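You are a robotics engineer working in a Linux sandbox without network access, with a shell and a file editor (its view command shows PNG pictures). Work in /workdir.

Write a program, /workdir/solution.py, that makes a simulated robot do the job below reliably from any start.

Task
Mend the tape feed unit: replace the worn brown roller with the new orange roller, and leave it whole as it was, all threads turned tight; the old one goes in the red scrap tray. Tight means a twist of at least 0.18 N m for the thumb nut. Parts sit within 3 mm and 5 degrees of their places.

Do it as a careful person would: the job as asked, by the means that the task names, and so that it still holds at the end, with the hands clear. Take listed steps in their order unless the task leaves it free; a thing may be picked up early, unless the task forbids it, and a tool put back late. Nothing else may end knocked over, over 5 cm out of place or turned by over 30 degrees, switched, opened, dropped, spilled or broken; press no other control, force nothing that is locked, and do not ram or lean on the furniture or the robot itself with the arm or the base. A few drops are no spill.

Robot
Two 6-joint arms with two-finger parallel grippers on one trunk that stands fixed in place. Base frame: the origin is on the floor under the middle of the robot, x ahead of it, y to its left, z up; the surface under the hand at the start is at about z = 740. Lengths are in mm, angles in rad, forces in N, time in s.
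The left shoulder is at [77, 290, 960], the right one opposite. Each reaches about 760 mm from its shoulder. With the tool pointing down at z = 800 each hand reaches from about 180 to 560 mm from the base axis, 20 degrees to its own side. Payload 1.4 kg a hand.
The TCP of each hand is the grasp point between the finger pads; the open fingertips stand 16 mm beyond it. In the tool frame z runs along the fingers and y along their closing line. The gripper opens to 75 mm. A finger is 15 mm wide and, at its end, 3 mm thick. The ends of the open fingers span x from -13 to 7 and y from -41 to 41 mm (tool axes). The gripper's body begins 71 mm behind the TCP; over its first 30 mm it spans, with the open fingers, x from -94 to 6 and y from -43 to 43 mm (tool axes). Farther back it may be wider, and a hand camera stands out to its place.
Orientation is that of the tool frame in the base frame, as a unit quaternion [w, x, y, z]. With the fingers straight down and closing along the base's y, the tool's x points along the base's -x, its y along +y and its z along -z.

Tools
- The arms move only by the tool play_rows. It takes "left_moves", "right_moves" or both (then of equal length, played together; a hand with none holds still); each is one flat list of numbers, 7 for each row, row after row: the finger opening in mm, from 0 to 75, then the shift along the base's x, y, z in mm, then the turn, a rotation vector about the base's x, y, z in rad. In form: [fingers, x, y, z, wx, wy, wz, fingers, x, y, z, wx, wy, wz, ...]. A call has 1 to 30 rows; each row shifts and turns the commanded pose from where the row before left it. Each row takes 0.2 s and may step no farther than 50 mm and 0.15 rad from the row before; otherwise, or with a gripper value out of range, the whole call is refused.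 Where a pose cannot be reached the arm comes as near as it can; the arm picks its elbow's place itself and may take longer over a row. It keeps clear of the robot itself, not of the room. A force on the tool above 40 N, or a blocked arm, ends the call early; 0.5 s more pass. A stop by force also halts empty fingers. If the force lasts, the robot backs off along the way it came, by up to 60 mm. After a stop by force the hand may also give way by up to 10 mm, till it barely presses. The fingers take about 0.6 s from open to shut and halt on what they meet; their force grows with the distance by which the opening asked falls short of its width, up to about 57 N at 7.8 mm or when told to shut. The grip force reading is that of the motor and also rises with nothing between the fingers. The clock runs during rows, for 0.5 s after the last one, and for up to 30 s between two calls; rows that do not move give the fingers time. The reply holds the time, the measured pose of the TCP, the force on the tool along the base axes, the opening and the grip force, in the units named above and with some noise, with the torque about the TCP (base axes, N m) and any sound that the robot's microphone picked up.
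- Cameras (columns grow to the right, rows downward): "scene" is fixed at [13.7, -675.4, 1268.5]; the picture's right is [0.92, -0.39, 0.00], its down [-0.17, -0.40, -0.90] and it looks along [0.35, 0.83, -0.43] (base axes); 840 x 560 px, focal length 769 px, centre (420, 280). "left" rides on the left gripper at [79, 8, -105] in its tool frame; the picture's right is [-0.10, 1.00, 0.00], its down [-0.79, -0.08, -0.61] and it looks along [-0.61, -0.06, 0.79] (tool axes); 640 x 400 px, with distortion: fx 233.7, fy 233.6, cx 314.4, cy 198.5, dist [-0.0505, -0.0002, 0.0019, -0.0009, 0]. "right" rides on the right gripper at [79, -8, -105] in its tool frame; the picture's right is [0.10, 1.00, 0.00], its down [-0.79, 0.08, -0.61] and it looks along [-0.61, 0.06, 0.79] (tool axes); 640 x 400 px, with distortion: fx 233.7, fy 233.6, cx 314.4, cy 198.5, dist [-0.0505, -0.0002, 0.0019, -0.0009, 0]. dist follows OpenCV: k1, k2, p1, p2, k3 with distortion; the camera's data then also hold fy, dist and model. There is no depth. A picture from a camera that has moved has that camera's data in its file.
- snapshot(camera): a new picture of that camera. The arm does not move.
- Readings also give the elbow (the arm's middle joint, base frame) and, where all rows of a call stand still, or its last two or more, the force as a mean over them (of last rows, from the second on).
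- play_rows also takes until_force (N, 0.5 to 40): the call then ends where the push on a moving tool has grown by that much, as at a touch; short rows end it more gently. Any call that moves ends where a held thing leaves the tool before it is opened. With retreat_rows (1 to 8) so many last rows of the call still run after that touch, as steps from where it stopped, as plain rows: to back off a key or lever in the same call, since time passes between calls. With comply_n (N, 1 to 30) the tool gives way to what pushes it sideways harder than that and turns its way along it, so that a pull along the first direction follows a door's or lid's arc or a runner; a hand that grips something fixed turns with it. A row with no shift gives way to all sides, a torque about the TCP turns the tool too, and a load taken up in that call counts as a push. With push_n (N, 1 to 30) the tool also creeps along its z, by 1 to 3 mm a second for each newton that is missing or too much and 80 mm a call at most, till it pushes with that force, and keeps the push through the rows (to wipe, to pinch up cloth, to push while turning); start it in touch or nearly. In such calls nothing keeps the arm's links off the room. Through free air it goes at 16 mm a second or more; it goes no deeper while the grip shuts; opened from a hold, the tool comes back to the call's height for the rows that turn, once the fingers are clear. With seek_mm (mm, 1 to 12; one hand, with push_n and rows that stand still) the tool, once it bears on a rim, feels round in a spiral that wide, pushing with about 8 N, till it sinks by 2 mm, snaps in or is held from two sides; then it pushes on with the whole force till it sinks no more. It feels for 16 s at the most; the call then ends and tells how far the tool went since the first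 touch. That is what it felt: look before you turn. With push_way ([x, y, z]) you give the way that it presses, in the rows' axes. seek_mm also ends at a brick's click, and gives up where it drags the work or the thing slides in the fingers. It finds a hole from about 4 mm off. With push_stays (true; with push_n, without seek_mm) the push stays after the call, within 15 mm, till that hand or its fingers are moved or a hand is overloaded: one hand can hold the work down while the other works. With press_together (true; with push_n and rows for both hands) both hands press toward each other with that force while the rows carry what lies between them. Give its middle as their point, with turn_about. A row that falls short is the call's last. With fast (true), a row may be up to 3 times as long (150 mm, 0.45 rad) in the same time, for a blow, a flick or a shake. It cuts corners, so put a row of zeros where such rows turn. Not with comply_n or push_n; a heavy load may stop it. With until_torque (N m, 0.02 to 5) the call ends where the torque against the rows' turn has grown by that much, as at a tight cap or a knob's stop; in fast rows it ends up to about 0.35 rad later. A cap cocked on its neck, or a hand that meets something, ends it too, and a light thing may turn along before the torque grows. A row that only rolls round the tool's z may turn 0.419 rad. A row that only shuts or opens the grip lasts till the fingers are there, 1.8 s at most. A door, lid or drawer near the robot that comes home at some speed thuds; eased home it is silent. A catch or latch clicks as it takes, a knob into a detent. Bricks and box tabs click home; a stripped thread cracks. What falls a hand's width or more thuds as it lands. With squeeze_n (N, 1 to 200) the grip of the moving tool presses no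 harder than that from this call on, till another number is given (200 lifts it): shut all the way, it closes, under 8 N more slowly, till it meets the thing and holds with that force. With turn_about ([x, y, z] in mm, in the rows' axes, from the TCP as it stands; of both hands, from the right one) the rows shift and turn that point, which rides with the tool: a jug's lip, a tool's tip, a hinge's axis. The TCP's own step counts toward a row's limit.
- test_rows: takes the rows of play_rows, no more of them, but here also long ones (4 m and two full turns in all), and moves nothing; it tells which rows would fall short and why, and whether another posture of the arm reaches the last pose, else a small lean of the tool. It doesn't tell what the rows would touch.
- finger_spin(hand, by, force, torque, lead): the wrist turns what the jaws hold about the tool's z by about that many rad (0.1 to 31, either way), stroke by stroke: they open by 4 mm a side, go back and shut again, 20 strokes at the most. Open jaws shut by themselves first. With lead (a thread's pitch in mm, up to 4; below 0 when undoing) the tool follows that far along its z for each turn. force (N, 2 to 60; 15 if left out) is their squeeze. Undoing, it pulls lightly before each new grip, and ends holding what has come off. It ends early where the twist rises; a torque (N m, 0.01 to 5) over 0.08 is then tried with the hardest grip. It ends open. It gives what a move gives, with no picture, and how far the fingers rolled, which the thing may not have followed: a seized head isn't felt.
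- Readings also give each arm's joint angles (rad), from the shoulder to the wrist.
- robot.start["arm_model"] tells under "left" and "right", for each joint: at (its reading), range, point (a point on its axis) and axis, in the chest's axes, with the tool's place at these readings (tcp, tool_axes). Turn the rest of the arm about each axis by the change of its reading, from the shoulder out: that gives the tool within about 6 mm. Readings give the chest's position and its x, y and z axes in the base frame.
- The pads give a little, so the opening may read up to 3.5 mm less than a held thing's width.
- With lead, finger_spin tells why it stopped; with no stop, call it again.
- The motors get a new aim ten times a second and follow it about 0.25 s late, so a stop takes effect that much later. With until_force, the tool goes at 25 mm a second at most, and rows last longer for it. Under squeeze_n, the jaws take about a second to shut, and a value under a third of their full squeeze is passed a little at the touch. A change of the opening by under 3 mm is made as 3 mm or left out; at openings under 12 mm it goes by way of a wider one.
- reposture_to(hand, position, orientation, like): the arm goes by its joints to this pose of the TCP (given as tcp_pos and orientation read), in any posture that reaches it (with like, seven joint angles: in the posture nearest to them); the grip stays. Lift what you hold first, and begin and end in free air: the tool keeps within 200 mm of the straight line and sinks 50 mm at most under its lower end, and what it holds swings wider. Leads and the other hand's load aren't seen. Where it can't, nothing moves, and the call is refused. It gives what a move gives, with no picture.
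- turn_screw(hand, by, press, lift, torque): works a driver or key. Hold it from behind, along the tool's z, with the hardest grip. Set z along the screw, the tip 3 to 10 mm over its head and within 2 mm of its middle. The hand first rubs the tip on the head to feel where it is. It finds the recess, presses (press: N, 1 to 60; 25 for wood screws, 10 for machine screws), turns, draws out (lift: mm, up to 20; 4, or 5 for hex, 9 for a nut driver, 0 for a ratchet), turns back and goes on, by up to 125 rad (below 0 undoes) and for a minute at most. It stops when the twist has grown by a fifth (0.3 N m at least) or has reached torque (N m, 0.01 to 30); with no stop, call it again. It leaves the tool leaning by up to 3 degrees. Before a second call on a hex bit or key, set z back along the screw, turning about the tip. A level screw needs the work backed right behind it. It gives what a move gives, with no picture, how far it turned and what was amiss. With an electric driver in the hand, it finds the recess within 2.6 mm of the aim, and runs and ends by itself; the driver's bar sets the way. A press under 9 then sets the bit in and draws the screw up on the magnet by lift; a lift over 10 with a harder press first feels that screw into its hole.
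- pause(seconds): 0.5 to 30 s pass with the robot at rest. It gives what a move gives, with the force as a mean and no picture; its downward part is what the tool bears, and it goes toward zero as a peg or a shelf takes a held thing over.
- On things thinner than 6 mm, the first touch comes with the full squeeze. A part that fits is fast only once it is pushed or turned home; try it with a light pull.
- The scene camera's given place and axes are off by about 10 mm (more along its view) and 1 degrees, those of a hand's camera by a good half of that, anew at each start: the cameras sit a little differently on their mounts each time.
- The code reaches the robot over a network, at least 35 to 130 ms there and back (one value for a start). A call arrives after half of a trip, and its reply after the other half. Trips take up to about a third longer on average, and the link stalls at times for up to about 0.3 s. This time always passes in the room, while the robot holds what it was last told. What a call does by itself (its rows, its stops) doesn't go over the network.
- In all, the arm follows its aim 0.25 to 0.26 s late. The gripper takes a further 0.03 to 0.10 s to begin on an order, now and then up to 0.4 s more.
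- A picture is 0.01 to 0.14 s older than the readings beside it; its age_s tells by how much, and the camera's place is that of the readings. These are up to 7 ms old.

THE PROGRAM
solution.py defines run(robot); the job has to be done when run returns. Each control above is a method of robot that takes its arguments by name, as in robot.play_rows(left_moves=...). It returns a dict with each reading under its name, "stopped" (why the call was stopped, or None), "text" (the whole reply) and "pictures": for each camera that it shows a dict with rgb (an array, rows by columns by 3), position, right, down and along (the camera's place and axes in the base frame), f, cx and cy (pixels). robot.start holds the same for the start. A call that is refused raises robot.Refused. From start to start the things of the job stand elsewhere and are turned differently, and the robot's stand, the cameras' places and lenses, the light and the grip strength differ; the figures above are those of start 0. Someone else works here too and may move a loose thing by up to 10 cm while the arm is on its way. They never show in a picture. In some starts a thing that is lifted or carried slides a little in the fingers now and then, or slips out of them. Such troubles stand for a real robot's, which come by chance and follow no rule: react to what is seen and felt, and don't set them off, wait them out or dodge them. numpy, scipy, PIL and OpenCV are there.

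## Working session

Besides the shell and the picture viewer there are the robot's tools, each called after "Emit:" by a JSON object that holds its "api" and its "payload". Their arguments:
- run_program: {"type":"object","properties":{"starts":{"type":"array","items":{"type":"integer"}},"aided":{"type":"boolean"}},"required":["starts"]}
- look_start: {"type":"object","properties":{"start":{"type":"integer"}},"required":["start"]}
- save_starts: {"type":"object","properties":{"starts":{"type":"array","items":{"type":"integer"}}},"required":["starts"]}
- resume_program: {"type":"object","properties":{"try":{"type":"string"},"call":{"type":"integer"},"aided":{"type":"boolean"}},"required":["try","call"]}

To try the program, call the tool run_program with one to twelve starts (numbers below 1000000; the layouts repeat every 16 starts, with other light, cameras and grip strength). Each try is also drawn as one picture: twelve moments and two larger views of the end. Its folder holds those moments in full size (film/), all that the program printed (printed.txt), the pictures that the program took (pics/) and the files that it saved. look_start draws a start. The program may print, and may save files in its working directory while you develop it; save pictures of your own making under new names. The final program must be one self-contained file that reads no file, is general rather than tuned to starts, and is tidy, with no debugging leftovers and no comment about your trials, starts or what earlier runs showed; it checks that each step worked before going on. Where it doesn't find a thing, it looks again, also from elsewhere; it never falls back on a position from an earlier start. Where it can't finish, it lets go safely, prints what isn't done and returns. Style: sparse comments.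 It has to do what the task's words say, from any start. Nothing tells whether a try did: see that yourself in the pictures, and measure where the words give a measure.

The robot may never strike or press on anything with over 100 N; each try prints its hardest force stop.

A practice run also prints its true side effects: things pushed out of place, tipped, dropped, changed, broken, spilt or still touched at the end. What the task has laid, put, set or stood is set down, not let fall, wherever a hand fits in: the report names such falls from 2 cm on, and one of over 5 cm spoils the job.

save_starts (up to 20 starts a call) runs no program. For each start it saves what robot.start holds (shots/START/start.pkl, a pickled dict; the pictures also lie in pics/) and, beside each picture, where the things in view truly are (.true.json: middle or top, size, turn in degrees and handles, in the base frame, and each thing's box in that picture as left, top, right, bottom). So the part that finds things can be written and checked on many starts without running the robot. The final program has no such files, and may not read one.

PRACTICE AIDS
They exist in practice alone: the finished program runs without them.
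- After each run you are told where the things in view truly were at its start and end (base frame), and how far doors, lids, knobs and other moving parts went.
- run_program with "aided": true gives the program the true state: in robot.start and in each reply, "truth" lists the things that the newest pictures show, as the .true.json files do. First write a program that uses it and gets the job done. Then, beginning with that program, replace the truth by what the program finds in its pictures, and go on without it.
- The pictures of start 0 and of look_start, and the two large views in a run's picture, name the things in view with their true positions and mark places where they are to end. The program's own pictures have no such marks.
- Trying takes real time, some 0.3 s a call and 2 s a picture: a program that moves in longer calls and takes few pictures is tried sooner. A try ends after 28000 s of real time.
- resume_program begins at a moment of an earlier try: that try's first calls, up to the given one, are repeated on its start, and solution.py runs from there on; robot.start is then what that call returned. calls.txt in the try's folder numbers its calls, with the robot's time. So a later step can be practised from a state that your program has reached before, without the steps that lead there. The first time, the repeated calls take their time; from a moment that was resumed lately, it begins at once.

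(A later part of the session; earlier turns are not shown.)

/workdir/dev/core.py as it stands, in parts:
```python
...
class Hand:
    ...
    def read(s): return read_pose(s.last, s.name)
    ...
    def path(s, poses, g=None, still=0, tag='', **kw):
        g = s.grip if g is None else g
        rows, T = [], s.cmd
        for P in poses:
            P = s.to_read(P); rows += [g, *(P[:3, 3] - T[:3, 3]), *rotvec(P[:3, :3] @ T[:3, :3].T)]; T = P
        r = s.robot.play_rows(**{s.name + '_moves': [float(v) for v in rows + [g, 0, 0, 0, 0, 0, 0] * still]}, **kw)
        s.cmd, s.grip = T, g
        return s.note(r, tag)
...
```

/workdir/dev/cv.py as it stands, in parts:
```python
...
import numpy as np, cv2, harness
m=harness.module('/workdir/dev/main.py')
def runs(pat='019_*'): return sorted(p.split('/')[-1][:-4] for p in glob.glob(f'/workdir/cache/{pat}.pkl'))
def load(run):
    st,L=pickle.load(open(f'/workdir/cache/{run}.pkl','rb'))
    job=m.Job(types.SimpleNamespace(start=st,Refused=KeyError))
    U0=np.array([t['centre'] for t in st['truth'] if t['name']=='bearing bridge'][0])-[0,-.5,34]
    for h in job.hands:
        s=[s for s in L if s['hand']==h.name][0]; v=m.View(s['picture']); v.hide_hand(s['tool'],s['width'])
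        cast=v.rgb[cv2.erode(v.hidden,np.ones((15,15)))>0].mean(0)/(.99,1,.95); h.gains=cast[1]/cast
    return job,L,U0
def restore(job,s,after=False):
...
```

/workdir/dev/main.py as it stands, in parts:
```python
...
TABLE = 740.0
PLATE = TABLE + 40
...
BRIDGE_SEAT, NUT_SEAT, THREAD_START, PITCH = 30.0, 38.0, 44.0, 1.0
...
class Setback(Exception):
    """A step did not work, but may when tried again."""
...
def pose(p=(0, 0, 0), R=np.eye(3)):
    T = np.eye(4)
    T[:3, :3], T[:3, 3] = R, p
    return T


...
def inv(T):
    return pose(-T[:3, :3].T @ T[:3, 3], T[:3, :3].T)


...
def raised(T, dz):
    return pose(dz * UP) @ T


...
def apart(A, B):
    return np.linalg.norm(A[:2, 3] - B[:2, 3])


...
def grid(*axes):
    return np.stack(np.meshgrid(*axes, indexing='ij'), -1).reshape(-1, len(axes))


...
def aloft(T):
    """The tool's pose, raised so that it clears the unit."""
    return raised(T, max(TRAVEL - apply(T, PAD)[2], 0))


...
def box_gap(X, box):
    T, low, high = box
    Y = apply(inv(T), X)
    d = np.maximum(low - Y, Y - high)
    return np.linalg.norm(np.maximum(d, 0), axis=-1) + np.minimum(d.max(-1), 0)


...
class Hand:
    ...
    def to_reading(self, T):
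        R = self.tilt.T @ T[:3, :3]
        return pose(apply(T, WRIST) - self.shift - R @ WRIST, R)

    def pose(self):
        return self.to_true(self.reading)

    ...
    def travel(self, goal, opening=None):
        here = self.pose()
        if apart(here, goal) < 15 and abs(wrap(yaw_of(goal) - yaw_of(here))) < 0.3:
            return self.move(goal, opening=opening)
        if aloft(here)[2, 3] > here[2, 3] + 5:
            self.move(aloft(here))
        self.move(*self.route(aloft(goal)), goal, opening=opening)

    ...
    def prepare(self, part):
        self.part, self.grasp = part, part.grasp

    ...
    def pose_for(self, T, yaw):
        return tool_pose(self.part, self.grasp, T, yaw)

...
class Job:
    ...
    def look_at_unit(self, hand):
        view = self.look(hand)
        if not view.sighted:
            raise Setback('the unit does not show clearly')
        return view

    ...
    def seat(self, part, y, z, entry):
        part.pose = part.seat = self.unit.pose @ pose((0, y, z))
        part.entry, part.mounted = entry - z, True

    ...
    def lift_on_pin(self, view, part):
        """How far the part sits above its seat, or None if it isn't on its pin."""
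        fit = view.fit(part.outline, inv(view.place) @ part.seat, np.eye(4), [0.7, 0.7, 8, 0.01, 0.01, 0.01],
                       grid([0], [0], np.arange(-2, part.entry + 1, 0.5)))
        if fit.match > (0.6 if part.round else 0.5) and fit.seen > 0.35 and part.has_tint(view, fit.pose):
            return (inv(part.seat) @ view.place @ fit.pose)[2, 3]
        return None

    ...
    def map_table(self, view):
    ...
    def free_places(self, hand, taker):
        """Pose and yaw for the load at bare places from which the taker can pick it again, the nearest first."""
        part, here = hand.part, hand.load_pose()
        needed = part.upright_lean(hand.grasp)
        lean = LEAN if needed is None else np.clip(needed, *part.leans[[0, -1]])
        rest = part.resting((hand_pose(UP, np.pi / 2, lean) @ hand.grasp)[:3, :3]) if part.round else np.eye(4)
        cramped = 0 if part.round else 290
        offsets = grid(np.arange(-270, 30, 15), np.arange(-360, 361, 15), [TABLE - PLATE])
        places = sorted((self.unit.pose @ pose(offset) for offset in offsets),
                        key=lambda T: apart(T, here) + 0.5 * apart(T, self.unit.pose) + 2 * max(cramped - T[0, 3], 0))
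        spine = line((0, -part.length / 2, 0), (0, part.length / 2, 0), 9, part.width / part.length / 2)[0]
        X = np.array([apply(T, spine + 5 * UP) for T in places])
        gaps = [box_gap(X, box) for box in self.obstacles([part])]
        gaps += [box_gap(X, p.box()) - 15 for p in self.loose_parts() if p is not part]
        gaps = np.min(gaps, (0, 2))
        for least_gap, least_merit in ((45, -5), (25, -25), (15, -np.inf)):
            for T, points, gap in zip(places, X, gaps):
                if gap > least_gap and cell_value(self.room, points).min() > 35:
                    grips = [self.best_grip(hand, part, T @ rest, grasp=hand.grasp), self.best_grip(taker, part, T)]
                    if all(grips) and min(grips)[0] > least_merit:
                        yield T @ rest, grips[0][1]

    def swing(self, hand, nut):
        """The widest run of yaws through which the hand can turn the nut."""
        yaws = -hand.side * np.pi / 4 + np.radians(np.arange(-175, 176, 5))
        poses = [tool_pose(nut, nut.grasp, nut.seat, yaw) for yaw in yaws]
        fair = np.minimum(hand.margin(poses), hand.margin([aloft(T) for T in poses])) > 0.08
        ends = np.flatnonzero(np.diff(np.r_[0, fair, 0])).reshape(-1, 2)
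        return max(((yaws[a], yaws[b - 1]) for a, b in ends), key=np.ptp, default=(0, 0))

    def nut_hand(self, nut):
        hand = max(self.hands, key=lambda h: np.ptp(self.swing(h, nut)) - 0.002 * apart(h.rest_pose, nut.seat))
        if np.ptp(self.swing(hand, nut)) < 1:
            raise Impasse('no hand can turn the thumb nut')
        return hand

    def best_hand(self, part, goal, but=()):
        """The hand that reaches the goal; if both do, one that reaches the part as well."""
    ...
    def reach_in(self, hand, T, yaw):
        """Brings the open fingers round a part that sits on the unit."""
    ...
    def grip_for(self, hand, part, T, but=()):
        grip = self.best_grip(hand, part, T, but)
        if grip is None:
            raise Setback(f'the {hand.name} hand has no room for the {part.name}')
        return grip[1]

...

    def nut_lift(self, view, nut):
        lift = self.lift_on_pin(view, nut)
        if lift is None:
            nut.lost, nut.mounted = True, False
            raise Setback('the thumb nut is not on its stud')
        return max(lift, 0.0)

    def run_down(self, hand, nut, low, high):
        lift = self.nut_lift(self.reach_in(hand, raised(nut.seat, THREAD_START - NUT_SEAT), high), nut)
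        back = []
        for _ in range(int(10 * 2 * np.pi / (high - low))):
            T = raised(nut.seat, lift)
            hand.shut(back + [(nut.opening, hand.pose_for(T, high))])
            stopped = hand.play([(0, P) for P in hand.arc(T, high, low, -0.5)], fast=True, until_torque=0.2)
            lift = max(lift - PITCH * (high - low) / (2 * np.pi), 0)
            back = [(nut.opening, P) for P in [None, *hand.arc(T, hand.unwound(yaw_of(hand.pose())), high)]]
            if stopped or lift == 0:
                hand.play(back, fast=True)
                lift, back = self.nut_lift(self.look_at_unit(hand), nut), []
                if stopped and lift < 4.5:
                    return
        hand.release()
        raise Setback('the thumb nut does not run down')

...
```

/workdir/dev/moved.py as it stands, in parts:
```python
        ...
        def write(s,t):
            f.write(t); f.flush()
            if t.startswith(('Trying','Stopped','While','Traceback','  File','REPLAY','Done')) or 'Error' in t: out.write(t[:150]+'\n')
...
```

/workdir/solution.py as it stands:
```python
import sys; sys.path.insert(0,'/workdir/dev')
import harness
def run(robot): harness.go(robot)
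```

```bash
cd /workdir; python - <<'E'
p='dev/main.py'; s=open(p).read()
def rep(a,b):
    global s
    assert s.count(a)==1,a
    s=s.replace(a,b)
rep("""        cramped = 0 if part.round else 290
        offsets = grid(np.arange(-270, 30, 15), np.arange(-360, 361, 15), [TABLE - PLATE])
        places = sorted((self.unit.pose @ pose(offset) for offset in offsets),
                        key=lambda T: apart(T, here) + 0.5 * apart(T, self.unit.pose) + 2 * max(cramped - T[0, 3], 0))
""","""        hollow = self.unit.pose, (-62, -50, -45), (62, 50, 0)  # no finger could follow a small part under the plate

        def cost(T):
            cramped = max(290 - T[0, 3], 0) + 2 * part.round * max(100 - box_gap(T[:3, 3], hollow), 0)
            return apart(T, here) + 0.5 * apart(T, self.unit.pose) + 2 * cramped

        offsets = grid(np.arange(-270, 30, 15), np.arange(-360, 361, 15), [TABLE - PLATE])
        places = sorted((self.unit.pose @ pose(offset) for offset in offsets), key=cost)
""")
rep("""    def nut_lift(self, view, nut):
        lift = self.lift_on_pin(view, nut)
        if lift is None:
            nut.lost, nut.mounted = True, False
            raise Setback('the thumb nut is not on its stud')
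        return max(lift, 0.0)
""","""    def nut_lift(self, hand, nut, view, low, high):
        \"\"\"How far the nut sits above its seat. Glare may hide it from one side, so others are tried too.\"\"\"
        lift = self.lift_on_pin(view, nut)
        if lift is not None:
            return max(lift, 0.0)
        for yaw in np.linspace(high, low, 4)[1:]:
            hand.travel(aloft(hand.pose_for(nut.seat, yaw)))
            lift = self.lift_on_pin(self.look_at_unit(hand), nut)
            if lift is not None:
                self.reach_in(hand, raised(nut.seat, lift), high)
                return max(lift, 0.0)
        nut.lost, nut.mounted = True, False
        raise Setback('the thumb nut is not on its stud')
""")
rep("""        lift = self.nut_lift(self.reach_in(hand, raised(nut.seat, THREAD_START - NUT_SEAT), high), nut)
        back = []
""","""        view = self.reach_in(hand, raised(nut.seat, THREAD_START - NUT_SEAT), high)
        lift, back = self.nut_lift(hand, nut, view, low, high), []
""")
rep("self.nut_lift(self.look_at_unit(hand), nut), []","self.nut_lift(hand, nut, self.look_at_unit(hand), low, high), []")
open(p,'w').write(s)
E
awk 'length>120' dev/main.py; sed -n 112,118p dev/main.py
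cat > dev/t63.py <<'E'
"""planned parking places"""
import sys,time; sys.path.insert(0,'/workdir/dev')
from cv import *
import os,subprocess
for run in sys.argv[1:]:
    if not os.path.exists(f'/workdir/cache/{run}.pkl'): subprocess.run(['python','/workdir/dev/cache2.py',run],capture_output=True)
    job,L,U0=load(run)
    for s in L[:5]:
        if 'survey' not in s['by']: continue
        h,v=restore(job,s,True)
        if job.unit.pose is not None: job.map_table(v)
    restore(job,L[5],True)
    for p in job.parts: p.missed=False
    for h in job.hands: h.holding=False; h.reading=h.rest_pose
    U=job.unit.pose; t=f'{run} {U[:2,3].round()} new {(m.inv(U)@job.new.pose)[:2,3].round()}'; t0=time.time()
    for part in (*job.nuts,job.bridge):
        h=job.nut_hand(part) if part.round else job.best_hand(part,part.pose); h.prepare(part)
        yaw=job.swing(h,part)[1] if part.round else job.grip_for(h,part,part.pose)
        h.reading=h.to_reading(m.aloft(h.pose_for(part.seat,yaw))); h.holding=True; part.mounted=False
        T,y=next(job.free_places(h,h)); part.pose=T; h.holding=False
        t+=f' | {h.name[0]} {(m.inv(U)@T)[:2,3].round()} {np.degrees(y):.0f}'
    print(t,f'{time.time()-t0:.1f}s',flush=True)
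E
ls cache | tr '\n' ' ' | cut -c1-900; python dev/t63.py 043_start{148,149,150,151,152,153} > /tmp/m1.txt & python dev/t63.py 043_start{154,155,156,157,159} 042_start{142,144,145,146,147} > /tmp/m2.txt; wait; cat /tmp/m1.txt /tmp/m2.txt
```

```text
def box_gap(X, box):
    T, low, high = box
    Y = apply(inv(T), X)
    d = np.maximum(low - Y, Y - high)
    return np.linalg.norm(np.maximum(d, 0), axis=-1) + np.minimum(d.max(-1), 0)


018_start1.pkl 018_start12.pkl 019_start10.pkl 019_start11.pkl 019_start13.pkl 019_start14.pkl 019_start2.pkl 019_start3.pkl 019_start4.pkl 019_start5.pkl 019_start6.pkl 019_start7.pkl 019_start8.pkl 019_start9.pkl 022_start48.pkl 022_start49.pkl 022_start50.pkl 022_start51.pkl 022_start52.pkl 022_start53.pkl 022_start56.pkl 022_start59.pkl 022_start60.pkl 022_start61.pkl 022_start62.pkl 022_start63.pkl 023_start64.pkl 023_start65.pkl 023_start66.pkl 023_start67.pkl 023_start68.pkl 023_start69.pkl 023_start70.pkl 023_start71.pkl 023_start72.pkl 023_start73.pkl 023_start74.pkl 023_start76.pkl 025_start66.pkl 025_start67.pkl 025_start69.pkl 025_start78.pkl 025_start79.pkl 025_start80.pkl 025_start82.pkl 041_start129.pkl 041_start130.pkl 043_start151.pkl 043_start155.pkl t30.out t36_022.out t36_023.out t42.out 
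043_start148 [364.  12.] new [-83. -86.] | r [ -30. -150.] 0 | l [-30. 150.] 60 | r [-105.   60.] 90 0.3s
043_start149 [367. -88.] new [-94. -62.] | r [ -30. -150.] 0 | r [-30. 150.] 150 | r [-105.   90.] 90 0.3s
043_start150 [410. -31.] new [ -65. -159.] | r [  15. -165.] 105 | l [-30. 150.] 60 | l [-105.    0.] -90 0.3s
043_start151 [416.  17.] new [ -46. -308.] | r [ -30. -150.] 0 | l [-30. 150.] 60 | r [-105.    0.] 90 0.3s
043_start152 [424. -84.] new [ -50. -137.] | r [  15. -195.] 90 | r [-30. 150.] 60 | r [-105.    0.] 90 0.3s
043_start153 [370. -37.] new [ -92. -183.] | r [   0. -165.] 90 | l [-30. 150.] 60 | l [-105.    0.] -90 0.4s
043_start154 [419. -39.] new [ -54. -182.] | r [-120. -135.] 120 | l [-30. 150.] 60 | l [-105.    0.] -90 0.3s
043_start155 [377. -32.] new [ -76. -136.] | r [   0. -165.] 90 | l [-30. 150.] 60 | l [-105.   15.] -90 0.3s
043_start156 [ 461. -132.] new [  -9. -154.] | r [ -90. -150.] 90 | r [-30. 150.] 60 | r [-105.    0.] 90 0.3s
043_start157 [458. -92.] new [ -34. -346.] | r [ -30. -150.] 0 | r [-30. 150.] 60 | r [-105.    0.] 90 0.3s
043_start159 [376.  60.] new [-152.  -46.] | r [ -30. -150.] 0 | l [-30. 150.] 60 | r [-105.   90.] 90 0.3s
042_start142 [464.  19.] new [-135.  -44.] | r [ -30. -150.] 0 | l [-135. -120.] 0 | l [-210. -135.] -90 0.4s
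042_start144 [365. -31.] new [-93.  41.] | r [ -30. -150.] 0 | l [-30. 150.] 60 | l [-105. -105.] -90 0.3s
042_start145 [459.  13.] new [-104.  -65.] | r [ -30. -150.] 0 | l [-165.    0.] 45 | r [-105. -210.] 90 0.4s
042_start146 [356.  70.] new [-141.  -49.] | r [ -30. -150.] 135 | l [-30. 150.] 60 | r [-105.   90.] 90 0.3s
042_start147 [370. -87.] new [-129.  -51.] | r [ -30. -150.] 0 | r [-30. 150.] 150 | r [-105.   90.] 90 0.4s
```

```bash
cd /workdir; grep -n "stopped" runs/043_start159/details.txt | cut -c1-260 | head -20; n=$(grep -n "fell short" runs/043_start159/details.txt | head -1 | cut -d: -f1); sed -n "$((n-14)),$((n+14))p" runs/043_start159/details.txt | cut -c1-260
```

```text
30:#26 54.5 r pull<comes_free pad [378.4   3.  835.6] yaw 150 F [ 0.5  0.6 -2.8] tq 0.0 g 24.5 stopped in row 4 (right hand): the force on the tool changed by as much as was asked; the commanded pose now l 
36:#32 70.4 r pull<comes_free pad [379.    2.3 839.2] yaw 150 F [-1.7 -0.6 -3.4] tq 0.04 g 24.3 stopped in row 5 (right hand): the force on the tool changed by as much as was asked; the commanded pose now l 
39:#35 78.2 r pull<comes_free pad [379.4   2.4 840.6] yaw 150 F [-1.8 -0.8 -3.4] tq -0.03 g 24.5 stopped in row 5 (right hand): the force on the tool changed by as much as was asked; the commanded pose now l 
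73:#66 133.7 l pull<comes_free pad [371.9 126.  836.1] yaw 80 F [-0.2 -0.1 -4.7] tq 0.05 g 24.1 stopped in row 4 (left hand): the force on the tool changed by as much as was asked; the commanded pose now li 
78:#71 147.8 l pull<comes_free pad [371.8 125.1 838.6] yaw 80 F [ 0.6  0.4 -4.7] tq 0.04 g 24.7 stopped in row 5 (left hand): the force on the tool changed by as much as was asked; the commanded pose now li 
81:#74 155.7 l pull<comes_free pad [371.6 124.3 840.6] yaw 79 F [ 0.3  0.3 -5.3] tq 0.0 g 24.1 stopped in row 5 (left hand): the force on the tool changed by as much as was asked; the commanded pose now li 
84:#77 163.7 l pull<comes_free pad [371.5 124.1 839.5] yaw 80 F [-0.8  1.2 -6.5] tq 0.04 g 24.5 stopped in row 5 (left hand): the force on the tool passed its limit at 40 N (the readings are from after the  
87:#80 171.6 l pull<comes_free pad [371.9 125.  841.7] yaw 79 F [ 0.1 -0.6 -5.8] tq 0.02 g 24.8 stopped in row 5 (left hand): the force on the tool changed by as much as was asked; the commanded pose now li 
277:#243 357.7 r move<pick pad [314.5 -74.9 830.5] yaw 106 F [ 1.9  0.8 -2.9] tq -0.07 g 8.2 stopped in row 5 (right hand): the held thing left the tool; the commanded pose is now the measured one 
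314:#275 395.9 r pull<comes_free pad [374.5  -8.6 834.2] yaw -69 F [ 1.2  0.8 -1.5] tq 0.04 g 24.3 stopped in row 7 (right hand): the force on the tool changed by as much as was asked; the commanded pose now l 
341:#301 465.7 r run_down<screw_on pad [375.4  -9.  833.1] yaw -66 F [4.4 4.1 2.6] tq -0.1 g 24.8 stopped in row 10 (right hand): the torque grew by the amount asked; the commanded pose is now the measured on 
379:#335 515.2 l pull<comes_free pad [377.6 119.7 838. ] yaw -140 F [ 0.7  0.6 -3.7] tq -0.01 g 24.5 stopped in row 7 (left hand): the force on the tool changed by as much as was asked; the commanded pose now li 
405:#360 585.0 l run_down<screw_on pad [380.5 122.1 827.9] yaw -126 F [ 2.2 -0.9  0.7] tq -0.19 g 24.7 stopped in row 10 (left hand): the torque grew by the amount asked; the commanded pose is now the measured one 
#132 237.1 l sink<set_down pad [417.3 397.  756.6] yaw -75 F [ 0.1 -0.2  1.8] tq 0.03 g 31.5  
#133 237.9 l sink<set_down pad [417.5 396.8 754. ] yaw -75 F [-1.1 -0.2  1.4] tq 0.05 g 31.5  
#134 238.7 l sink<set_down pad [418.  396.3 751.5] yaw -75 F [-0.2 -0.8  2.9] tq -0.01 g 31.5  
#135 239.5 l sink<set_down pad [417.6 396.5 750.3] yaw -75 F [-3.9 -1.6 11.8] tq -0.02 g 31.5  
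#136 240.3 l sink<set_down pad [417.6 396.7 750.5] yaw -75 F [ 1.7  0.6 11. ] tq 0.03 g 31.5  
#137 241.3 l release<set_down pad [417.7 396.5 749.3] yaw -75 F [-3.8 -0.8  4.3] tq 0.0 g 46.4  
#138 242.7 l move<set_down pad [421.6 397.9 864.5] yaw -75 F [ 0.5 -0.4 -2.5] tq 0.01 g 46.4  
#139 look scrap  sighted False shift [20.7 11.5 -3.1] [0.2 6.5 3.6]
     spot scrap tray True tray 0.87(0.82)/1.00 [ 42.2 334.8 -42.4] err [-7.8 35.3 -1.9] tilt 0/0
Done: put the worn roller in the scrap tray.
#140 246.3 l move<travel pad [220.8  13.7 864.3] yaw -90 F [-1.6  4.9  0.5] tq -0.03 g 46.4  
#141 look find<close_in<pick unit 0.35(0.32)/0.50 unit 0.97(0.94)/0.50 sighted True shift [29.5 20.1 -7.6] [0.8 7.2 2.5]
     spot orange roller True roll 1.00(0.96)/1.00 [-150.6  -45.7  -39.1] err [ 1.4 -0.2  0.9] tilt 0/0
#142 247.7 l move<travel pad [224.2  17.4 804.1] yaw -91 F [0.9 0.8 2.1] tq -0.05 g 46.4  row 3 (row 3: the arm would meet the robot's body; short by 23.0 mm and 0.0 rad)
Trying again: the left hand fell short.
#143 249.3 l move<recover pad [226.1  15.8 862.4] yaw -91 F [-1.1 -0.1 -3.3] tq -0.03 g 46.4  
#144 252.9 l move<travel pad [302.3 380.9 970.3] yaw -0 F [-3.  -0.5 -2.3] tq -0.01 g 46.4  
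#145 256.6 r move<travel pad [223.4  10.5 867.3] yaw 90 F [-1.3 -1.3  0. ] tq -0.04 g 45.7  
#146 look find<close_in<pick unit 0.94(0.87)/0.93 sighted True shift [ 0.5 -1.5  1. ] [ 0.1 -1.3 -3.4]
     spot orange roller True roll 1.00(0.98)/1.00 [-152.3  -46.4  -37.8] err [-0.3 -0.9  2.2] tilt 0/0
#147 257.9 r move<travel pad [226.1  14.5 781.1] yaw 90 F [-0.5 -0.3  2.5] tq -0.02 g 45.7  
#148 look close_in<pick<fetch unit 0.76(0.72)/0.77 sighted True shift [ 1.8 -1.   0.6] [-0.  -1.1 -3.4]
     spot orange roller True roll 1.00(0.98)/1.00 [-151.9  -46.6  -37.9] err [ 0.1 -1.1  2.1] tilt 0/0
#149 259.2 r move<close_in pad [225.2  12.9 764. ] yaw 90 F [0.2 0.2 1.9] tq 0.01 g 45.7  
#150 260.6 r move<close_in pad [223.6  14.2 754.6] yaw 90 F [ 0.5 -0.5  2. ] tq 0.02 g 45.7  
#151 262.1 r shut<pick pad [223.6  13.8 754.3] yaw 90 F [ 0.6 -0.6  3.9] tq 0.0 g 30.9  
#152 263.8 r move<pick pad [222.5  12.5 863. ] yaw 90 F [ 0.8  0.  -2.9] tq 0.01 g 30.9  
#153 265.7 r move<travel pad [378.8  78.  864.6] yaw 90 F [-6.3 -7.2 -1.5] tq -0.02 g 30.9  
#154 look look_at_unit<offers<put_on roll 1.00(0.99)/0.68 unit 0.99(0.98)/0.51 sighted True shift [ 0.4 -1.3 -0.8] [-0.2 -1.7 -3.3] grasp [-1.2 -0.   2.1] [ 4.8 -0.6 18.4] load [ 3.1 18.9 70.7] -19.2 err [-0.1 -0.7  0.7] tilt 1/1
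```

Emit:
{"api": "run_program", "payload": {"starts": [151,155,158,160,161,162,163,164,165,166,167,168], "aided": true}}

```text
start 151: the program ran to its end; ended at 541 s after 341 calls; force stops 0; side effects: none; picture: runs/044_start151/film.png
truly, at the start (base frame, mm): blue pinch roller middle [417.0, -3.0, 794.0], turned -90.0 degrees; orange roller middle [370.0, -294.0, 751.0], turned 101.0 degrees; bearing bridge middle [417.0, 13.0, 814.0], turned -90.0 degrees; thumb nut middle [417.0, 75.0, 826.0], turned -90.0 degrees; thumb nut middle [417.0, -49.0, 826.0], turned -90.0 degrees; worn brown roller middle [417.0, 30.0, 791.0], turned -90.0 degrees; red scrap tray inside top [467.0, 313.0, 744.0], turned -87.0 degrees; red scrap tray middle [467.0, 313.0, 757.0], turned -87.0 degrees; leaflet middle [687.0, -106.0, 873.0], turned -69.0 degrees
truly, at the end (base frame, mm): blue pinch roller middle [417.0, -3.0, 794.0], turned -90.0 degrees; orange roller middle [417.0, 30.0, 791.0], turned -169.0 degrees; bearing bridge middle [417.0, 13.0, 814.0], turned -90.0 degrees; thumb nut middle [417.0, 75.0, 826.0], turned -84.0 degrees; thumb nut middle [417.0, -49.0, 826.0], turned -92.0 degrees; worn brown roller middle [473.0, 313.0, 755.0], turned -91.0 degrees; red scrap tray inside top [467.0, 313.0, 744.0], turned -87.0 degrees; red scrap tray middle [467.0, 313.0, 757.0], turned -87.0 degrees

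start 155: the program ran to its end; ended at 545 s after 341 calls; force stops 0; side effects: none; picture: runs/044_start155/film.png
truly, at the start (base frame, mm): blue pinch roller middle [367.0, -53.0, 794.0], turned -90.0 degrees; orange roller middle [290.0, -173.0, 751.0], turned 109.0 degrees; bearing bridge middle [367.0, -37.0, 814.0], turned -90.0 degrees; thumb nut middle [367.0, 25.0, 826.0], turned -90.0 degrees; thumb nut middle [367.0, -99.0, 826.0], turned -90.0 degrees; worn brown roller middle [367.0, -20.0, 791.0], turned -90.0 degrees; red scrap tray inside top [417.0, 263.0, 744.0], turned -87.0 degrees; leaflet middle [542.0, -140.0, 873.0], turned -96.0 degrees; red scrap tray middle [417.0, 263.0, 757.0], turned -87.0 degrees
truly, at the end (base frame, mm): blue pinch roller middle [367.0, -53.0, 794.0], turned -90.0 degrees; orange roller middle [367.0, -20.0, 791.0], turned 153.0 degrees; bearing bridge middle [367.0, -37.0, 814.0], turned -90.0 degrees; thumb nut middle [367.0, 25.0, 826.0], turned -110.0 degrees; thumb nut middle [367.0, -99.0, 826.0], turned -1.0 degrees; worn brown roller middle [417.0, 262.0, 755.0], turned -93.0 degrees; red scrap tray inside top [417.0, 263.0, 744.0], turned -87.0 degrees; red scrap tray middle [417.0, 263.0, 757.0], turned -87.0 degrees; leaflet middle [542.0, -140.0, 873.0], turned -96.0 degrees

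start 158: the program ran to its end; ended at 621 s after 370 calls; force stops 0; side effects: none; picture: runs/044_start158/film.png
truly, at the start (base frame, mm): blue pinch roller middle [467.0, -3.0, 794.0], turned -90.0 degrees; orange roller middle [331.0, -33.0, 751.0], turned 159.0 degrees; bearing bridge middle [467.0, 13.0, 814.0], turned -90.0 degrees; thumb nut middle [467.0, 75.0, 826.0], turned -90.0 degrees; thumb nut middle [467.0, -49.0, 826.0], turned -90.0 degrees; worn brown roller middle [467.0, 30.0, 791.0], turned -90.0 degrees; red scrap tray inside top [517.0, 313.0, 744.0], turned -87.0 degrees; red scrap tray middle [517.0, 313.0, 757.0], turned -87.0 degrees; leaflet middle [680.0, -123.0, 873.0], turned -79.0 degrees
truly, at the end (base frame, mm): blue pinch roller middle [467.0, -3.0, 794.0], turned -90.0 degrees; orange roller middle [467.0, 30.0, 791.0], turned 73.0 degrees; bearing bridge middle [467.0, 13.0, 814.0], turned -90.0 degrees; thumb nut middle [467.0, 75.0, 826.0], turned 62.0 degrees; thumb nut middle [467.0, -49.0, 826.0], turned -98.0 degrees; worn brown roller middle [517.0, 316.0, 755.0], turned -75.0 degrees; red scrap tray inside top [517.0, 313.0, 744.0], turned -87.0 degrees; red scrap tray middle [517.0, 313.0, 757.0], turned -87.0 degrees
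Trying again: the thumb nut slipped out of the fingers.
Trying again: the thumb nut does not show from close by.

start 160: the program ran to its end; ended at 581 s after 326 calls; force stops 0; side effects: none; picture: runs/044_start160/film.png
truly, at the start (base frame, mm): blue pinch roller middle [367.0, -53.0, 794.0], turned -90.0 degrees; orange roller middle [273.0, 4.0, 751.0], turned 21.0 degrees; bearing bridge middle [367.0, -37.0, 814.0], turned -90.0 degrees; thumb nut middle [367.0, 25.0, 826.0], turned -90.0 degrees; thumb nut middle [367.0, -99.0, 826.0], turned -90.0 degrees; worn brown roller middle [367.0, -20.0, 791.0], turned -90.0 degrees; red scrap tray inside top [417.0, 263.0, 744.0], turned -87.0 degrees; leaflet middle [566.0, -110.0, 873.0], turned -94.0 degrees; red scrap tray middle [417.0, 263.0, 757.0], turned -87.0 degrees
truly, at the end (base frame, mm): blue pinch roller middle [367.0, -53.0, 794.0], turned -90.0 degrees; orange roller middle [367.0, -20.0, 791.0], turned 20.0 degrees; bearing bridge middle [367.0, -37.0, 814.0], turned -90.0 degrees; thumb nut middle [367.0, 25.0, 826.0], turned -89.0 degrees; thumb nut middle [367.0, -99.0, 826.0], turned 141.0 degrees; worn brown roller middle [416.0, 266.0, 755.0], turned -90.0 degrees; red scrap tray inside top [417.0, 263.0, 744.0], turned -87.0 degrees; red scrap tray middle [417.0, 263.0, 757.0], turned -87.0 degrees; leaflet middle [566.0, -110.0, 873.0], turned -94.0 degrees

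start 161: the program ran to its end; ended at 597 s after 363 calls; force stops 0; side effects: none; picture: runs/044_start161/film.png
truly, at the start (base frame, mm): blue pinch roller middle [467.0, -3.0, 794.0], turned -90.0 degrees; orange roller middle [363.0, -53.0, 751.0], turned -35.0 degrees; bearing bridge middle [467.0, 13.0, 814.0], turned -90.0 degrees; thumb nut middle [467.0, 75.0, 826.0], turned -90.0 degrees; thumb nut middle [467.0, -49.0, 826.0], turned -90.0 degrees; worn brown roller middle [467.0, 30.0, 791.0], turned -90.0 degrees; red scrap tray inside top [517.0, 313.0, 744.0], turned -87.0 degrees; red scrap tray middle [517.0, 313.0, 757.0], turned -87.0 degrees
truly, at the end (base frame, mm): blue pinch roller middle [467.0, -3.0, 794.0], turned -90.0 degrees; orange roller middle [467.0, 30.0, 791.0], turned 28.0 degrees; bearing bridge middle [467.0, 13.0, 814.0], turned -90.0 degrees; thumb nut middle [467.0, 75.0, 826.0], turned -89.0 degrees; thumb nut middle [467.0, -49.0, 826.0], turned -85.0 degrees; worn brown roller middle [516.0, 317.0, 755.0], turned -74.0 degrees; red scrap tray inside top [517.0, 313.0, 744.0], turned -87.0 degrees; red scrap tray middle [517.0, 313.0, 757.0], turned -87.0 degrees

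start 162: the program ran to its end; ended at 567 s after 351 calls; force stops 1, the hardest at 40 N; side effects: none; picture: runs/044_start162/film.png
truly, at the start (base frame, mm): blue pinch roller middle [367.0, 47.0, 794.0], turned -90.0 degrees; orange roller middle [226.0, 15.0, 751.0], turned 153.0 degrees; bearing bridge middle [367.0, 63.0, 814.0], turned -90.0 degrees; thumb nut middle [367.0, 125.0, 826.0], turned -90.0 degrees; thumb nut middle [367.0, 1.0, 826.0], turned -90.0 degrees; worn brown roller middle [367.0, 80.0, 791.0], turned -90.0 degrees; red scrap tray inside top [417.0, 363.0, 744.0], turned -87.0 degrees; red scrap tray middle [417.0, 363.0, 757.0], turned -87.0 degrees; leaflet middle [660.0, -12.0, 873.0], turned -86.0 degrees
truly, at the end (base frame, mm): blue pinch roller middle [367.0, 47.0, 794.0], turned -90.0 degrees; orange roller middle [367.0, 80.0, 791.0], turned -147.0 degrees; bearing bridge middle [367.0, 63.0, 814.0], turned -90.0 degrees; thumb nut middle [367.0, 125.0, 826.0], turned 73.0 degrees; thumb nut middle [367.0, 1.0, 826.0], turned -62.0 degrees; worn brown roller middle [422.0, 369.0, 755.0], turned -75.0 degrees; red scrap tray inside top [417.0, 363.0, 744.0], turned -87.0 degrees; red scrap tray middle [417.0, 363.0, 757.0], turned -87.0 degrees

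start 163: the program ran to its end; ended at 537 s after 336 calls; force stops 0; side effects: none; picture: runs/044_start163/film.png
truly, at the start (base frame, mm): blue pinch roller middle [367.0, -103.0, 794.0], turned -90.0 degrees; orange roller middle [237.0, -138.0, 751.0], turned 128.0 degrees; bearing bridge middle [367.0, -87.0, 814.0], turned -90.0 degrees; thumb nut middle [367.0, -25.0, 826.0], turned -90.0 degrees; thumb nut middle [367.0, -149.0, 826.0], turned -90.0 degrees; worn brown roller middle [367.0, -70.0, 791.0], turned -90.0 degrees; red scrap tray inside top [417.0, 213.0, 744.0], turned -87.0 degrees; red scrap tray middle [417.0, 213.0, 757.0], turned -87.0 degrees; leaflet middle [648.0, -213.0, 873.0], turned -97.0 degrees
truly, at the end (base frame, mm): blue pinch roller middle [367.0, -103.0, 794.0], turned -90.0 degrees; orange roller middle [367.0, -70.0, 791.0], turned 128.0 degrees; bearing bridge middle [367.0, -87.0, 814.0], turned -90.0 degrees; thumb nut middle [367.0, -25.0, 826.0], turned 163.0 degrees; thumb nut middle [367.0, -149.0, 826.0], turned -35.0 degrees; worn brown roller middle [418.0, 210.0, 755.0], turned -89.0 degrees; red scrap tray inside top [417.0, 213.0, 744.0], turned -87.0 degrees; red scrap tray middle [417.0, 213.0, 757.0], turned -87.0 degrees; leaflet middle [648.0, -213.0, 873.0], turned -97.0 degrees

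start 164: the program ran to its end; ended at 537 s after 329 calls; force stops 0; side effects: feed nut0 on the floor; picture: runs/044_start164/film.png
truly, at the start (base frame, mm): blue pinch roller middle [367.0, -3.0, 794.0], turned -90.0 degrees; orange roller middle [284.0, -74.0, 751.0], turned -79.0 degrees; bearing bridge middle [367.0, 13.0, 814.0], turned -90.0 degrees; thumb nut middle [367.0, 75.0, 826.0], turned -90.0 degrees; thumb nut middle [367.0, -49.0, 826.0], turned -90.0 degrees; worn brown roller middle [367.0, 30.0, 791.0], turned -90.0 degrees; red scrap tray inside top [417.0, 313.0, 744.0], turned -87.0 degrees; red scrap tray middle [417.0, 313.0, 757.0], turned -87.0 degrees; leaflet middle [659.0, 129.0, 873.0], turned -88.0 degrees
truly, at the end (base frame, mm): blue pinch roller middle [367.0, -3.0, 794.0], turned -90.0 degrees; orange roller middle [367.0, 30.0, 791.0], turned -19.0 degrees; bearing bridge middle [367.0, 13.0, 814.0], turned -90.0 degrees; thumb nut middle [367.0, -49.0, 826.0], turned -24.0 degrees; worn brown roller middle [421.0, 314.0, 755.0], turned -98.0 degrees; red scrap tray inside top [417.0, 313.0, 744.0], turned -87.0 degrees; red scrap tray middle [417.0, 313.0, 757.0], turned -87.0 degrees
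Trying again: the thumb nut slipped out of the fingers.
Stopped, because the thumb nut is nowhere to be seen. Not done: screw the second thumb nut tight.

start 165: the program ran to its end; ended at 546 s after 346 calls; force stops 0; side effects: none; picture: runs/044_start165/film.png
truly, at the start (base frame, mm): blue pinch roller middle [367.0, -103.0, 794.0], turned -90.0 degrees; orange roller middle [273.0, -149.0, 751.0], turned 33.0 degrees; bearing bridge middle [367.0, -87.0, 814.0], turned -90.0 degrees; thumb nut middle [367.0, -25.0, 826.0], turned -90.0 degrees; thumb nut middle [367.0, -149.0, 826.0], turned -90.0 degrees; worn brown roller middle [367.0, -70.0, 791.0], turned -90.0 degrees; red scrap tray inside top [417.0, 213.0, 744.0], turned -87.0 degrees; red scrap tray middle [417.0, 213.0, 757.0], turned -87.0 degrees; leaflet middle [684.0, -154.0, 873.0], turned -78.0 degrees
truly, at the end (base frame, mm): blue pinch roller middle [367.0, -103.0, 794.0], turned -90.0 degrees; orange roller middle [367.0, -70.0, 791.0], turned 33.0 degrees; bearing bridge middle [367.0, -87.0, 814.0], turned -90.0 degrees; thumb nut middle [367.0, -25.0, 826.0], turned 4.0 degrees; thumb nut middle [367.0, -149.0, 826.0], turned -32.0 degrees; worn brown roller middle [414.0, 214.0, 755.0], turned -89.0 degrees; red scrap tray inside top [415.0, 213.0, 744.0], turned -87.0 degrees; red scrap tray middle [415.0, 213.0, 757.0], turned -87.0 degrees

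start 166: the program ran to its end; ended at 540 s after 334 calls; force stops 0; side effects: none; picture: runs/044_start166/film.png
truly, at the start (base frame, mm): blue pinch roller middle [417.0, -53.0, 794.0], turned -90.0 degrees; orange roller middle [352.0, -196.0, 751.0], turned -86.0 degrees; bearing bridge middle [417.0, -37.0, 814.0], turned -90.0 degrees; thumb nut middle [417.0, 25.0, 826.0], turned -90.0 degrees; thumb nut middle [417.0, -99.0, 826.0], turned -90.0 degrees; worn brown roller middle [417.0, -20.0, 791.0], turned -90.0 degrees; red scrap tray inside top [467.0, 263.0, 744.0], turned -87.0 degrees; red scrap tray middle [467.0, 263.0, 757.0], turned -87.0 degrees
truly, at the end (base frame, mm): blue pinch roller middle [417.0, -53.0, 794.0], turned -90.0 degrees; orange roller middle [417.0, -20.0, 791.0], turned 5.0 degrees; bearing bridge middle [417.0, -37.0, 814.0], turned -90.0 degrees; thumb nut middle [417.0, 25.0, 826.0], turned -96.0 degrees; thumb nut middle [417.0, -99.0, 826.0], turned 13.0 degrees; worn brown roller middle [470.0, 266.0, 755.0], turned -91.0 degrees; red scrap tray inside top [467.0, 263.0, 744.0], turned -87.0 degrees; red scrap tray middle [467.0, 263.0, 757.0], turned -87.0 degrees

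start 167: the program ran to its end; ended at 529 s after 335 calls; force stops 0; side effects: none; picture: runs/044_start167/film.png
truly, at the start (base frame, mm): blue pinch roller middle [417.0, -3.0, 794.0], turned -90.0 degrees; orange roller middle [370.0, -294.0, 751.0], turned 101.0 degrees; bearing bridge middle [417.0, 13.0, 814.0], turned -90.0 degrees; thumb nut middle [417.0, 75.0, 826.0], turned -90.0 degrees; thumb nut middle [417.0, -49.0, 826.0], turned -90.0 degrees; worn brown roller middle [417.0, 30.0, 791.0], turned -90.0 degrees; red scrap tray inside top [467.0, 313.0, 744.0], turned -87.0 degrees; red scrap tray middle [467.0, 313.0, 757.0], turned -87.0 degrees; leaflet middle [687.0, -106.0, 873.0], turned -69.0 degrees
truly, at the end (base frame, mm): blue pinch roller middle [417.0, -3.0, 794.0], turned -90.0 degrees; orange roller middle [417.0, 30.0, 791.0], turned -169.0 degrees; bearing bridge middle [417.0, 13.0, 814.0], turned -90.0 degrees; thumb nut middle [417.0, 75.0, 826.0], turned -86.0 degrees; thumb nut middle [417.0, -49.0, 826.0], turned -26.0 degrees; worn brown roller middle [473.0, 313.0, 755.0], turned -91.0 degrees; red scrap tray inside top [467.0, 313.0, 744.0], turned -87.0 degrees; red scrap tray middle [467.0, 313.0, 757.0], turned -87.0 degrees

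start 168: the program ran to its end; ended at 552 s after 338 calls; force stops 0; side effects: none; picture: runs/044_start168/film.png
truly, at the start (base frame, mm): blue pinch roller middle [417.0, -103.0, 794.0], turned -90.0 degrees; orange roller middle [366.0, -224.0, 751.0], turned 106.0 degrees; bearing bridge middle [417.0, -87.0, 814.0], turned -90.0 degrees; thumb nut middle [417.0, -25.0, 826.0], turned -90.0 degrees; thumb nut middle [417.0, -149.0, 826.0], turned -90.0 degrees; worn brown roller middle [417.0, -70.0, 791.0], turned -90.0 degrees; red scrap tray inside top [467.0, 213.0, 744.0], turned -87.0 degrees; leaflet middle [657.0, -206.0, 873.0], turned -82.0 degrees; red scrap tray middle [467.0, 213.0, 757.0], turned -87.0 degrees
truly, at the end (base frame, mm): blue pinch roller middle [417.0, -103.0, 794.0], turned -90.0 degrees; orange roller middle [417.0, -70.0, 791.0], turned -89.0 degrees; bearing bridge middle [417.0, -87.0, 814.0], turned -90.0 degrees; thumb nut middle [417.0, -25.0, 826.0], turned -41.0 degrees; thumb nut middle [417.0, -149.0, 826.0], turned -3.0 degrees; worn brown roller middle [471.0, 214.0, 755.0], turned -90.0 degrees; red scrap tray inside top [467.0, 213.0, 744.0], turned -87.0 degrees; red scrap tray middle [467.0, 213.0, 757.0], turned -87.0 degrees; leaflet middle [657.0, -206.0, 873.0], turned -82.0 degrees
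Trying again: the orange roller does not show from close by.
```

```bash
cd /workdir; cp dev/main.py dev/main_044.py; n=$(grep -n "slipped" runs/044_start164/details.txt | head -1 | cut -d: -f1); sed -n "$((n-14)),$((n+6))p" runs/044_start164/details.txt | cut -c1-300; echo; n=$(grep -n "slipped" runs/044_start158/details.txt | head -1 | cut -d: -f1); sed -n "$((n-6)),$((n+26))p" runs/044_start158/details.txt | cut -c1-260; echo;  n=$(grep -n "close by" runs/044_start168/details.txt | head -1 | cut -d: -f1); sed -n "$((n-7)),$((n+10))p" runs/044_start168/details.txt | cut -c1-260
```

```text
#272 432.1 r move<screw_on pad [361.8 -47.6 862.4] yaw 56 F [-1.3 -1.5 -2. ] tq 0.05 g 39.5  
Done: screw the first thumb nut tight.
#273 435.2 r move<travel pad [ 301.3 -378.1  970.3] yaw 0 F [ 1.5 -0.6  0.4] tq 0.08 g 39.5  
#274 438.0 l move<travel pad [330.7 154.1 867.2] yaw 60 F [-4.3  2.7 -0.5] tq -0.05 g 40.8  
#275 look find<close_in<pick unit 1.00(0.91)/0.41 sighted True shift [-6.9 -7.   3.5] [ 1.7 -0.9 -2.7]
     spot thumb nut True nut 1.00(0.98)/1.00 [-32.4 144.3 -40.3] err [-0.4 -0.2 -0.3] tilt 0/0
#276 439.3 l move<travel pad [329.2 154.2 781.5] yaw 60 F [ 1.3 -0.5  0.1] tq -0.04 g 40.8  
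#277 look close_in<pick<fetch unit 0.87(0.87)/0.40 sighted True shift [-5.4 -7.2  1.7] [ 2.  -0.8 -2.7]
     spot thumb nut True nut 0.99(0.98)/1.00 [-31.2 145.4 -42. ] err [ 0.8  0.9 -2. ] tilt 0/0
#278 440.6 l move<close_in pad [331.1 158.3 760.7] yaw 60 F [-1.4 -0.4  2.1] tq 0.05 g 40.8  
#279 441.8 l move<close_in pad [330.9 157.1 751.1] yaw 60 F [ 0.4 -0.2  2.6] tq 0.02 g 40.8  
#280 443.5 l shut<pick pad [330.7 157.7 750.8] yaw 60 F [0.1 0.7 0.6] tq -0.03 g 24.2  
#281 445.4 l move<pick pad [330.7 156.5 862.7] yaw 59 F [-3.   1.4 -1.5] tq 0.01 g 24.2  
#282 447.4 l move<travel pad [363.   74.6 864.3] yaw 75 F [-0.6  0.9 -0.4] tq 0.01 g 0.0 stopped in row 4 (left hand): the held thing left the tool; the commanded pose is now the measured one 
Trying again: the thumb nut slipped out of the fingers.
#283 448.4 l release<recover pad [362.9  74.5 864.3] yaw 75 F [ 0.  -0.6 -0.9] tq 0.01 g 40.0   heard: thud, thud
#284 449.2 l move<recover pad [362.9  74.5 864.3] yaw 75 F [-0.5  0.3 -0.1] tq 0.02 g 40.0  
#285 look find<recover unit 1.00(1.00)/0.47 sighted True shift [-5.3 -8.2  1.3] [ 1.6 -0.9 -2.8]
     lift None nut 0.00(0.00)/0.00 
     spot thumb nut False [59] nut 0.54(0.50)/1.00 nut 0.53(0.49)/1.00 nut 0.49(0.48)/1.00  
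#286 453.4 l move<travel pad [363.3  75.1 918.6] yaw 1 F [ 4.7 -4.2  1.2] tq 0.07 g 40.0  

#217 look close_in<pick<fetch unit 0.85(0.80)/0.76 sighted True shift [ 0.3 -2.5  3.2] [ 0.8  0.2 -0.9]
     spot thumb nut True nut 0.99(0.96)/1.00 [ -29.  -153.1  -41.8] err [ 2.  -0.6 -1.8] tilt 0/0
#218 345.9 r move<close_in pad [ 439.6 -137.6  761.9] yaw -0 F [-0.1  0.6  2.2] tq -0.01 g 40.0  
#219 347.4 r move<close_in pad [ 440.2 -138.9  752.3] yaw -0 F [-0.2  0.4  2.3] tq -0.02 g 40.0  
#220 348.8 r shut<pick pad [ 440.6 -138.9  751.2] yaw 0 F [-0.8  0.8  0. ] tq 0.01 g 24.4  
#221 351.9 r move<pick pad [ 441.5 -141.   864.6] yaw 1 F [-3.5 -1.9 -0.1] tq 0.02 g 0.0 stopped in row 6 (right hand): the held thing left the tool; the commanded pose is now the measured one 
Trying again: the thumb nut slipped out of the fingers.
#222 353.1 r release<recover pad [ 441.5 -141.   864.6] yaw 1 F [-0.9 -0.9  0.6] tq 0.03 g 40.0  
#223 354.0 r move<recover pad [ 441.5 -141.   864.7] yaw 1 F [-0.9 -0.6  0.2] tq 0.02 g 40.0  
#224 look find<recover unit 0.88(0.83)/1.00 unit 0.90(0.86)/1.00 sighted True shift [-0.7 -2.7  2.9] [ 1.2  0.  -0.5]
     lift None nut 0.00(0.00)/0.00 
     spot thumb nut True [26] nut 0.97(0.87)/1.00 nut 0.69(0.69)/1.00 nut 0.67(0.65)/1.00 [ -66.9 -217.5  -39.2] err [ 0.1 -1.   0.8] tilt 0/0
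#225 356.2 r move<travel pad [ 401.7 -202.6  918.5] yaw -0 F [ 0.  -0.1 -1.1] tq -0.03 g 40.0  
#226 look look_closer<recover  sighted False shift [-0.7 -2.7  2.9] [ 1.2  0.  -0.5]
     spot thumb nut True nut 1.00(0.96)/1.00 [ -63.6 -218.3  -48.3] err [ 3.4 -1.8 -8.3] tilt 0/0
#227 359.7 r move<travel pad [ 406.7 -203.3  866.5] yaw 90 F [-4.9  0.1  0.4] tq -0.04 g 40.0  
#228 look find<close_in<pick  sighted False shift [-0.7 -2.7  2.9] [ 1.2  0.  -0.5]
     spot thumb nut True nut 1.00(0.95)/1.00 [ -70.2 -213.   -46. ] err [-3.2  3.5 -6. ] tilt 0/0
#229 361.0 r move<travel pad [ 398.8 -198.2  775.2] yaw 90 F [-0.5 -1.4  2. ] tq 0.04 g 40.0  
#230 look close_in<pick<fetch  sighted False shift [-0.7 -2.7  2.9] [ 1.2  0.  -0.5]
     spot thumb nut True nut 1.00(0.99)/1.00 [ -70.9 -212.   -42. ] err [-3.9  4.5 -2. ] tilt 0/0
#231 362.4 r move<close_in pad [ 399.  -197.8  761. ] yaw 90 F [-2.7 -1.   2.1] tq 0.04 g 40.0  
#232 363.6 r move<close_in pad [ 399.1 -198.3  751.7] yaw 90 F [-0.1 -0.4  2.2] tq 0.0 g 40.0  
#233 365.1 r shut<pick pad [ 398.2 -197.2  751.4] yaw 90 F [-2.  -0.9  0.3] tq 0.02 g 24.4  
#234 366.9 r move<pick pad [ 397.3 -198.2  864.4] yaw 90 F [ 0.2  0.5 -3.3] tq -0.01 g 24.4  
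#235 368.9 r move<travel pad [470.  -45.8 864.7] yaw 135 F [-10.5  -5.   -2.2] tq -0.05 g 24.4  
#236 look look_at_unit<offers<screw_on nut 1.00(0.97)/0.61 unit 0.94(0.91)/0.96 sighted True shift [ 5.9 -2.8  1.5] [ 0.8  0.6 -0.9] grasp [ 0.5  0.1 -1.8] [ 1.2 -4.3  5.3] load [  5.2 -62.1  72.3] 38.7 err [-1.2  1.   0.3] tilt 5/0
#237 371.1 r move<line_up pad [467.  -45.9 840.3] yaw 135 F [-5.1 -4.  -2.1] tq 0.01 g 24.4  
#238 look look_at_unit<line_up<offers nut 1.00(0.99)/0.61 unit 0.96(0.94)/0.95 sighted True shift [ 6.  -4.   0.9] [ 0.7  0.7 -1. ] grasp [ 0.7  0.  -1.2] [ 1.3 -2.3  5.3] load [ -3.1 -63.1  48. ] 39.5 err [-1.2  1.6  0. ] tilt 1/4
#239 372.9 r move<line_up pad [470.2 -44.9 845.9] yaw 135 F [ 0.2 -0.4  0.9] tq -0.01 g 24.4  
#240 look look_at_unit<line_up<offers nut 1.00(1.00)/0.61 unit 0.99(0.97)/0.95 sighted True shift [ 4.9 -2.2  1.2] [ 0.7  0.8 -0.8] grasp [ 0.7  0.1 -1.3] [ 1.3 -2.2  5.3] load [ -0.3 -58.8  54.4] 39.5 err [-1.4  0.8 -0.6] tilt 1/3
#241 374.3 r move<line_up pad [467.2 -45.8 840.2] yaw 135 F [4.9 3.2 0. ] tq -0.03 g 24.4  
#242 look look_at_unit<line_up<offers nut 1.00(1.00)/0.61 unit 0.94(0.93)/0.95 sighted True shift [ 5.  -2.2  0.7] [ 0.6  0.8 -0.8] grasp [ 0.6  0.1 -1.2] [ 1.3 -2.5  5.3] load [ -2.2 -61.8  47.8] 39.8 err [-1.2  1.7 -0.2] tilt 0/3

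#139 242.6 l move<travel pad [300.5 379.3 970.8] yaw -0 F [ 3.7 -0.4  0.8] tq -0.02 g 45.9  
#140 245.8 r move<travel pad [ 379.5 -221.3  865.4] yaw -75 F [-3.8 -1.9 -0.5] tq 0.05 g 45.6  
#141 look find<close_in<pick unit 0.98(0.96)/0.34 sighted False shift [ 6.4 -1.4  2.4] [ 2.1 -0.6 -1.3]
     spot orange roller True roll 1.00(0.98)/1.00 [ -55.9 -137.8  -37.7] err [-4.9 -0.3  2.3] tilt 0/0
#142 247.1 r move<travel pad [ 371.8 -222.3  782.4] yaw -75 F [-0.6 -0.7  2.1] tq 0.08 g 45.6  
#143 look close_in<pick<fetch unit 0.80(0.74)/0.37 sighted True shift [1.5 2.3 9.4] [ 2.  -1.6 -1.8]
     spot orange roller False [118] roll 0.68(0.56)/0.81 roll 0.68(0.56)/0.81 roll 0.58(0.56)/1.00  
Trying again: the orange roller does not show from close by.
#144 251.0 r move<recover pad [ 369.7 -218.   863.3] yaw -76 F [ 0.  -1.  -2.3] tq 0.06 g 45.6  
#145 251.8 r move<travel pad [ 371.9 -222.7  865.3] yaw -75 F [-4.  -0.4 -0.8] tq -0.05 g 45.6  
#146 look find<close_in<pick unit 0.95(0.92)/0.35 sighted False shift [1.5 2.3 9.4] [ 2.  -1.6 -1.8]
     spot orange roller True roll 1.00(0.97)/1.00 [ -56.4 -135.7  -30.8] err [-5.4  1.8  9.2] tilt 0/0
#147 253.1 r move<travel pad [ 370.9 -220.   789.1] yaw -75 F [-0.1 -0.9  2.3] tq 0.03 g 45.6  
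#148 look close_in<pick<fetch unit 0.92(0.87)/0.36 sighted True shift [ 6.4 -0.6  3.6] [ 1.7 -1.8 -1.8]
     spot orange roller True roll 1.00(0.97)/1.00 [ -51.1 -136.6  -37.6] err [-0.1  0.9  2.4] tilt 0/0
#149 254.4 r move<close_in pad [ 376.  -222.1  763.8] yaw -75 F [-0.3 -1.2  1.5] tq 0.02 g 45.6  
#150 255.7 r move<close_in pad [ 377.3 -221.6  753.9] yaw -75 F [ 2.1  1.3 -0.1] tq 0.0 g 45.6  
#151 257.3 r shut<pick pad [ 377.  -220.3  753.5] yaw -75 F [-2.1 -0.9  1.1] tq 0.01 g 31.0  
```

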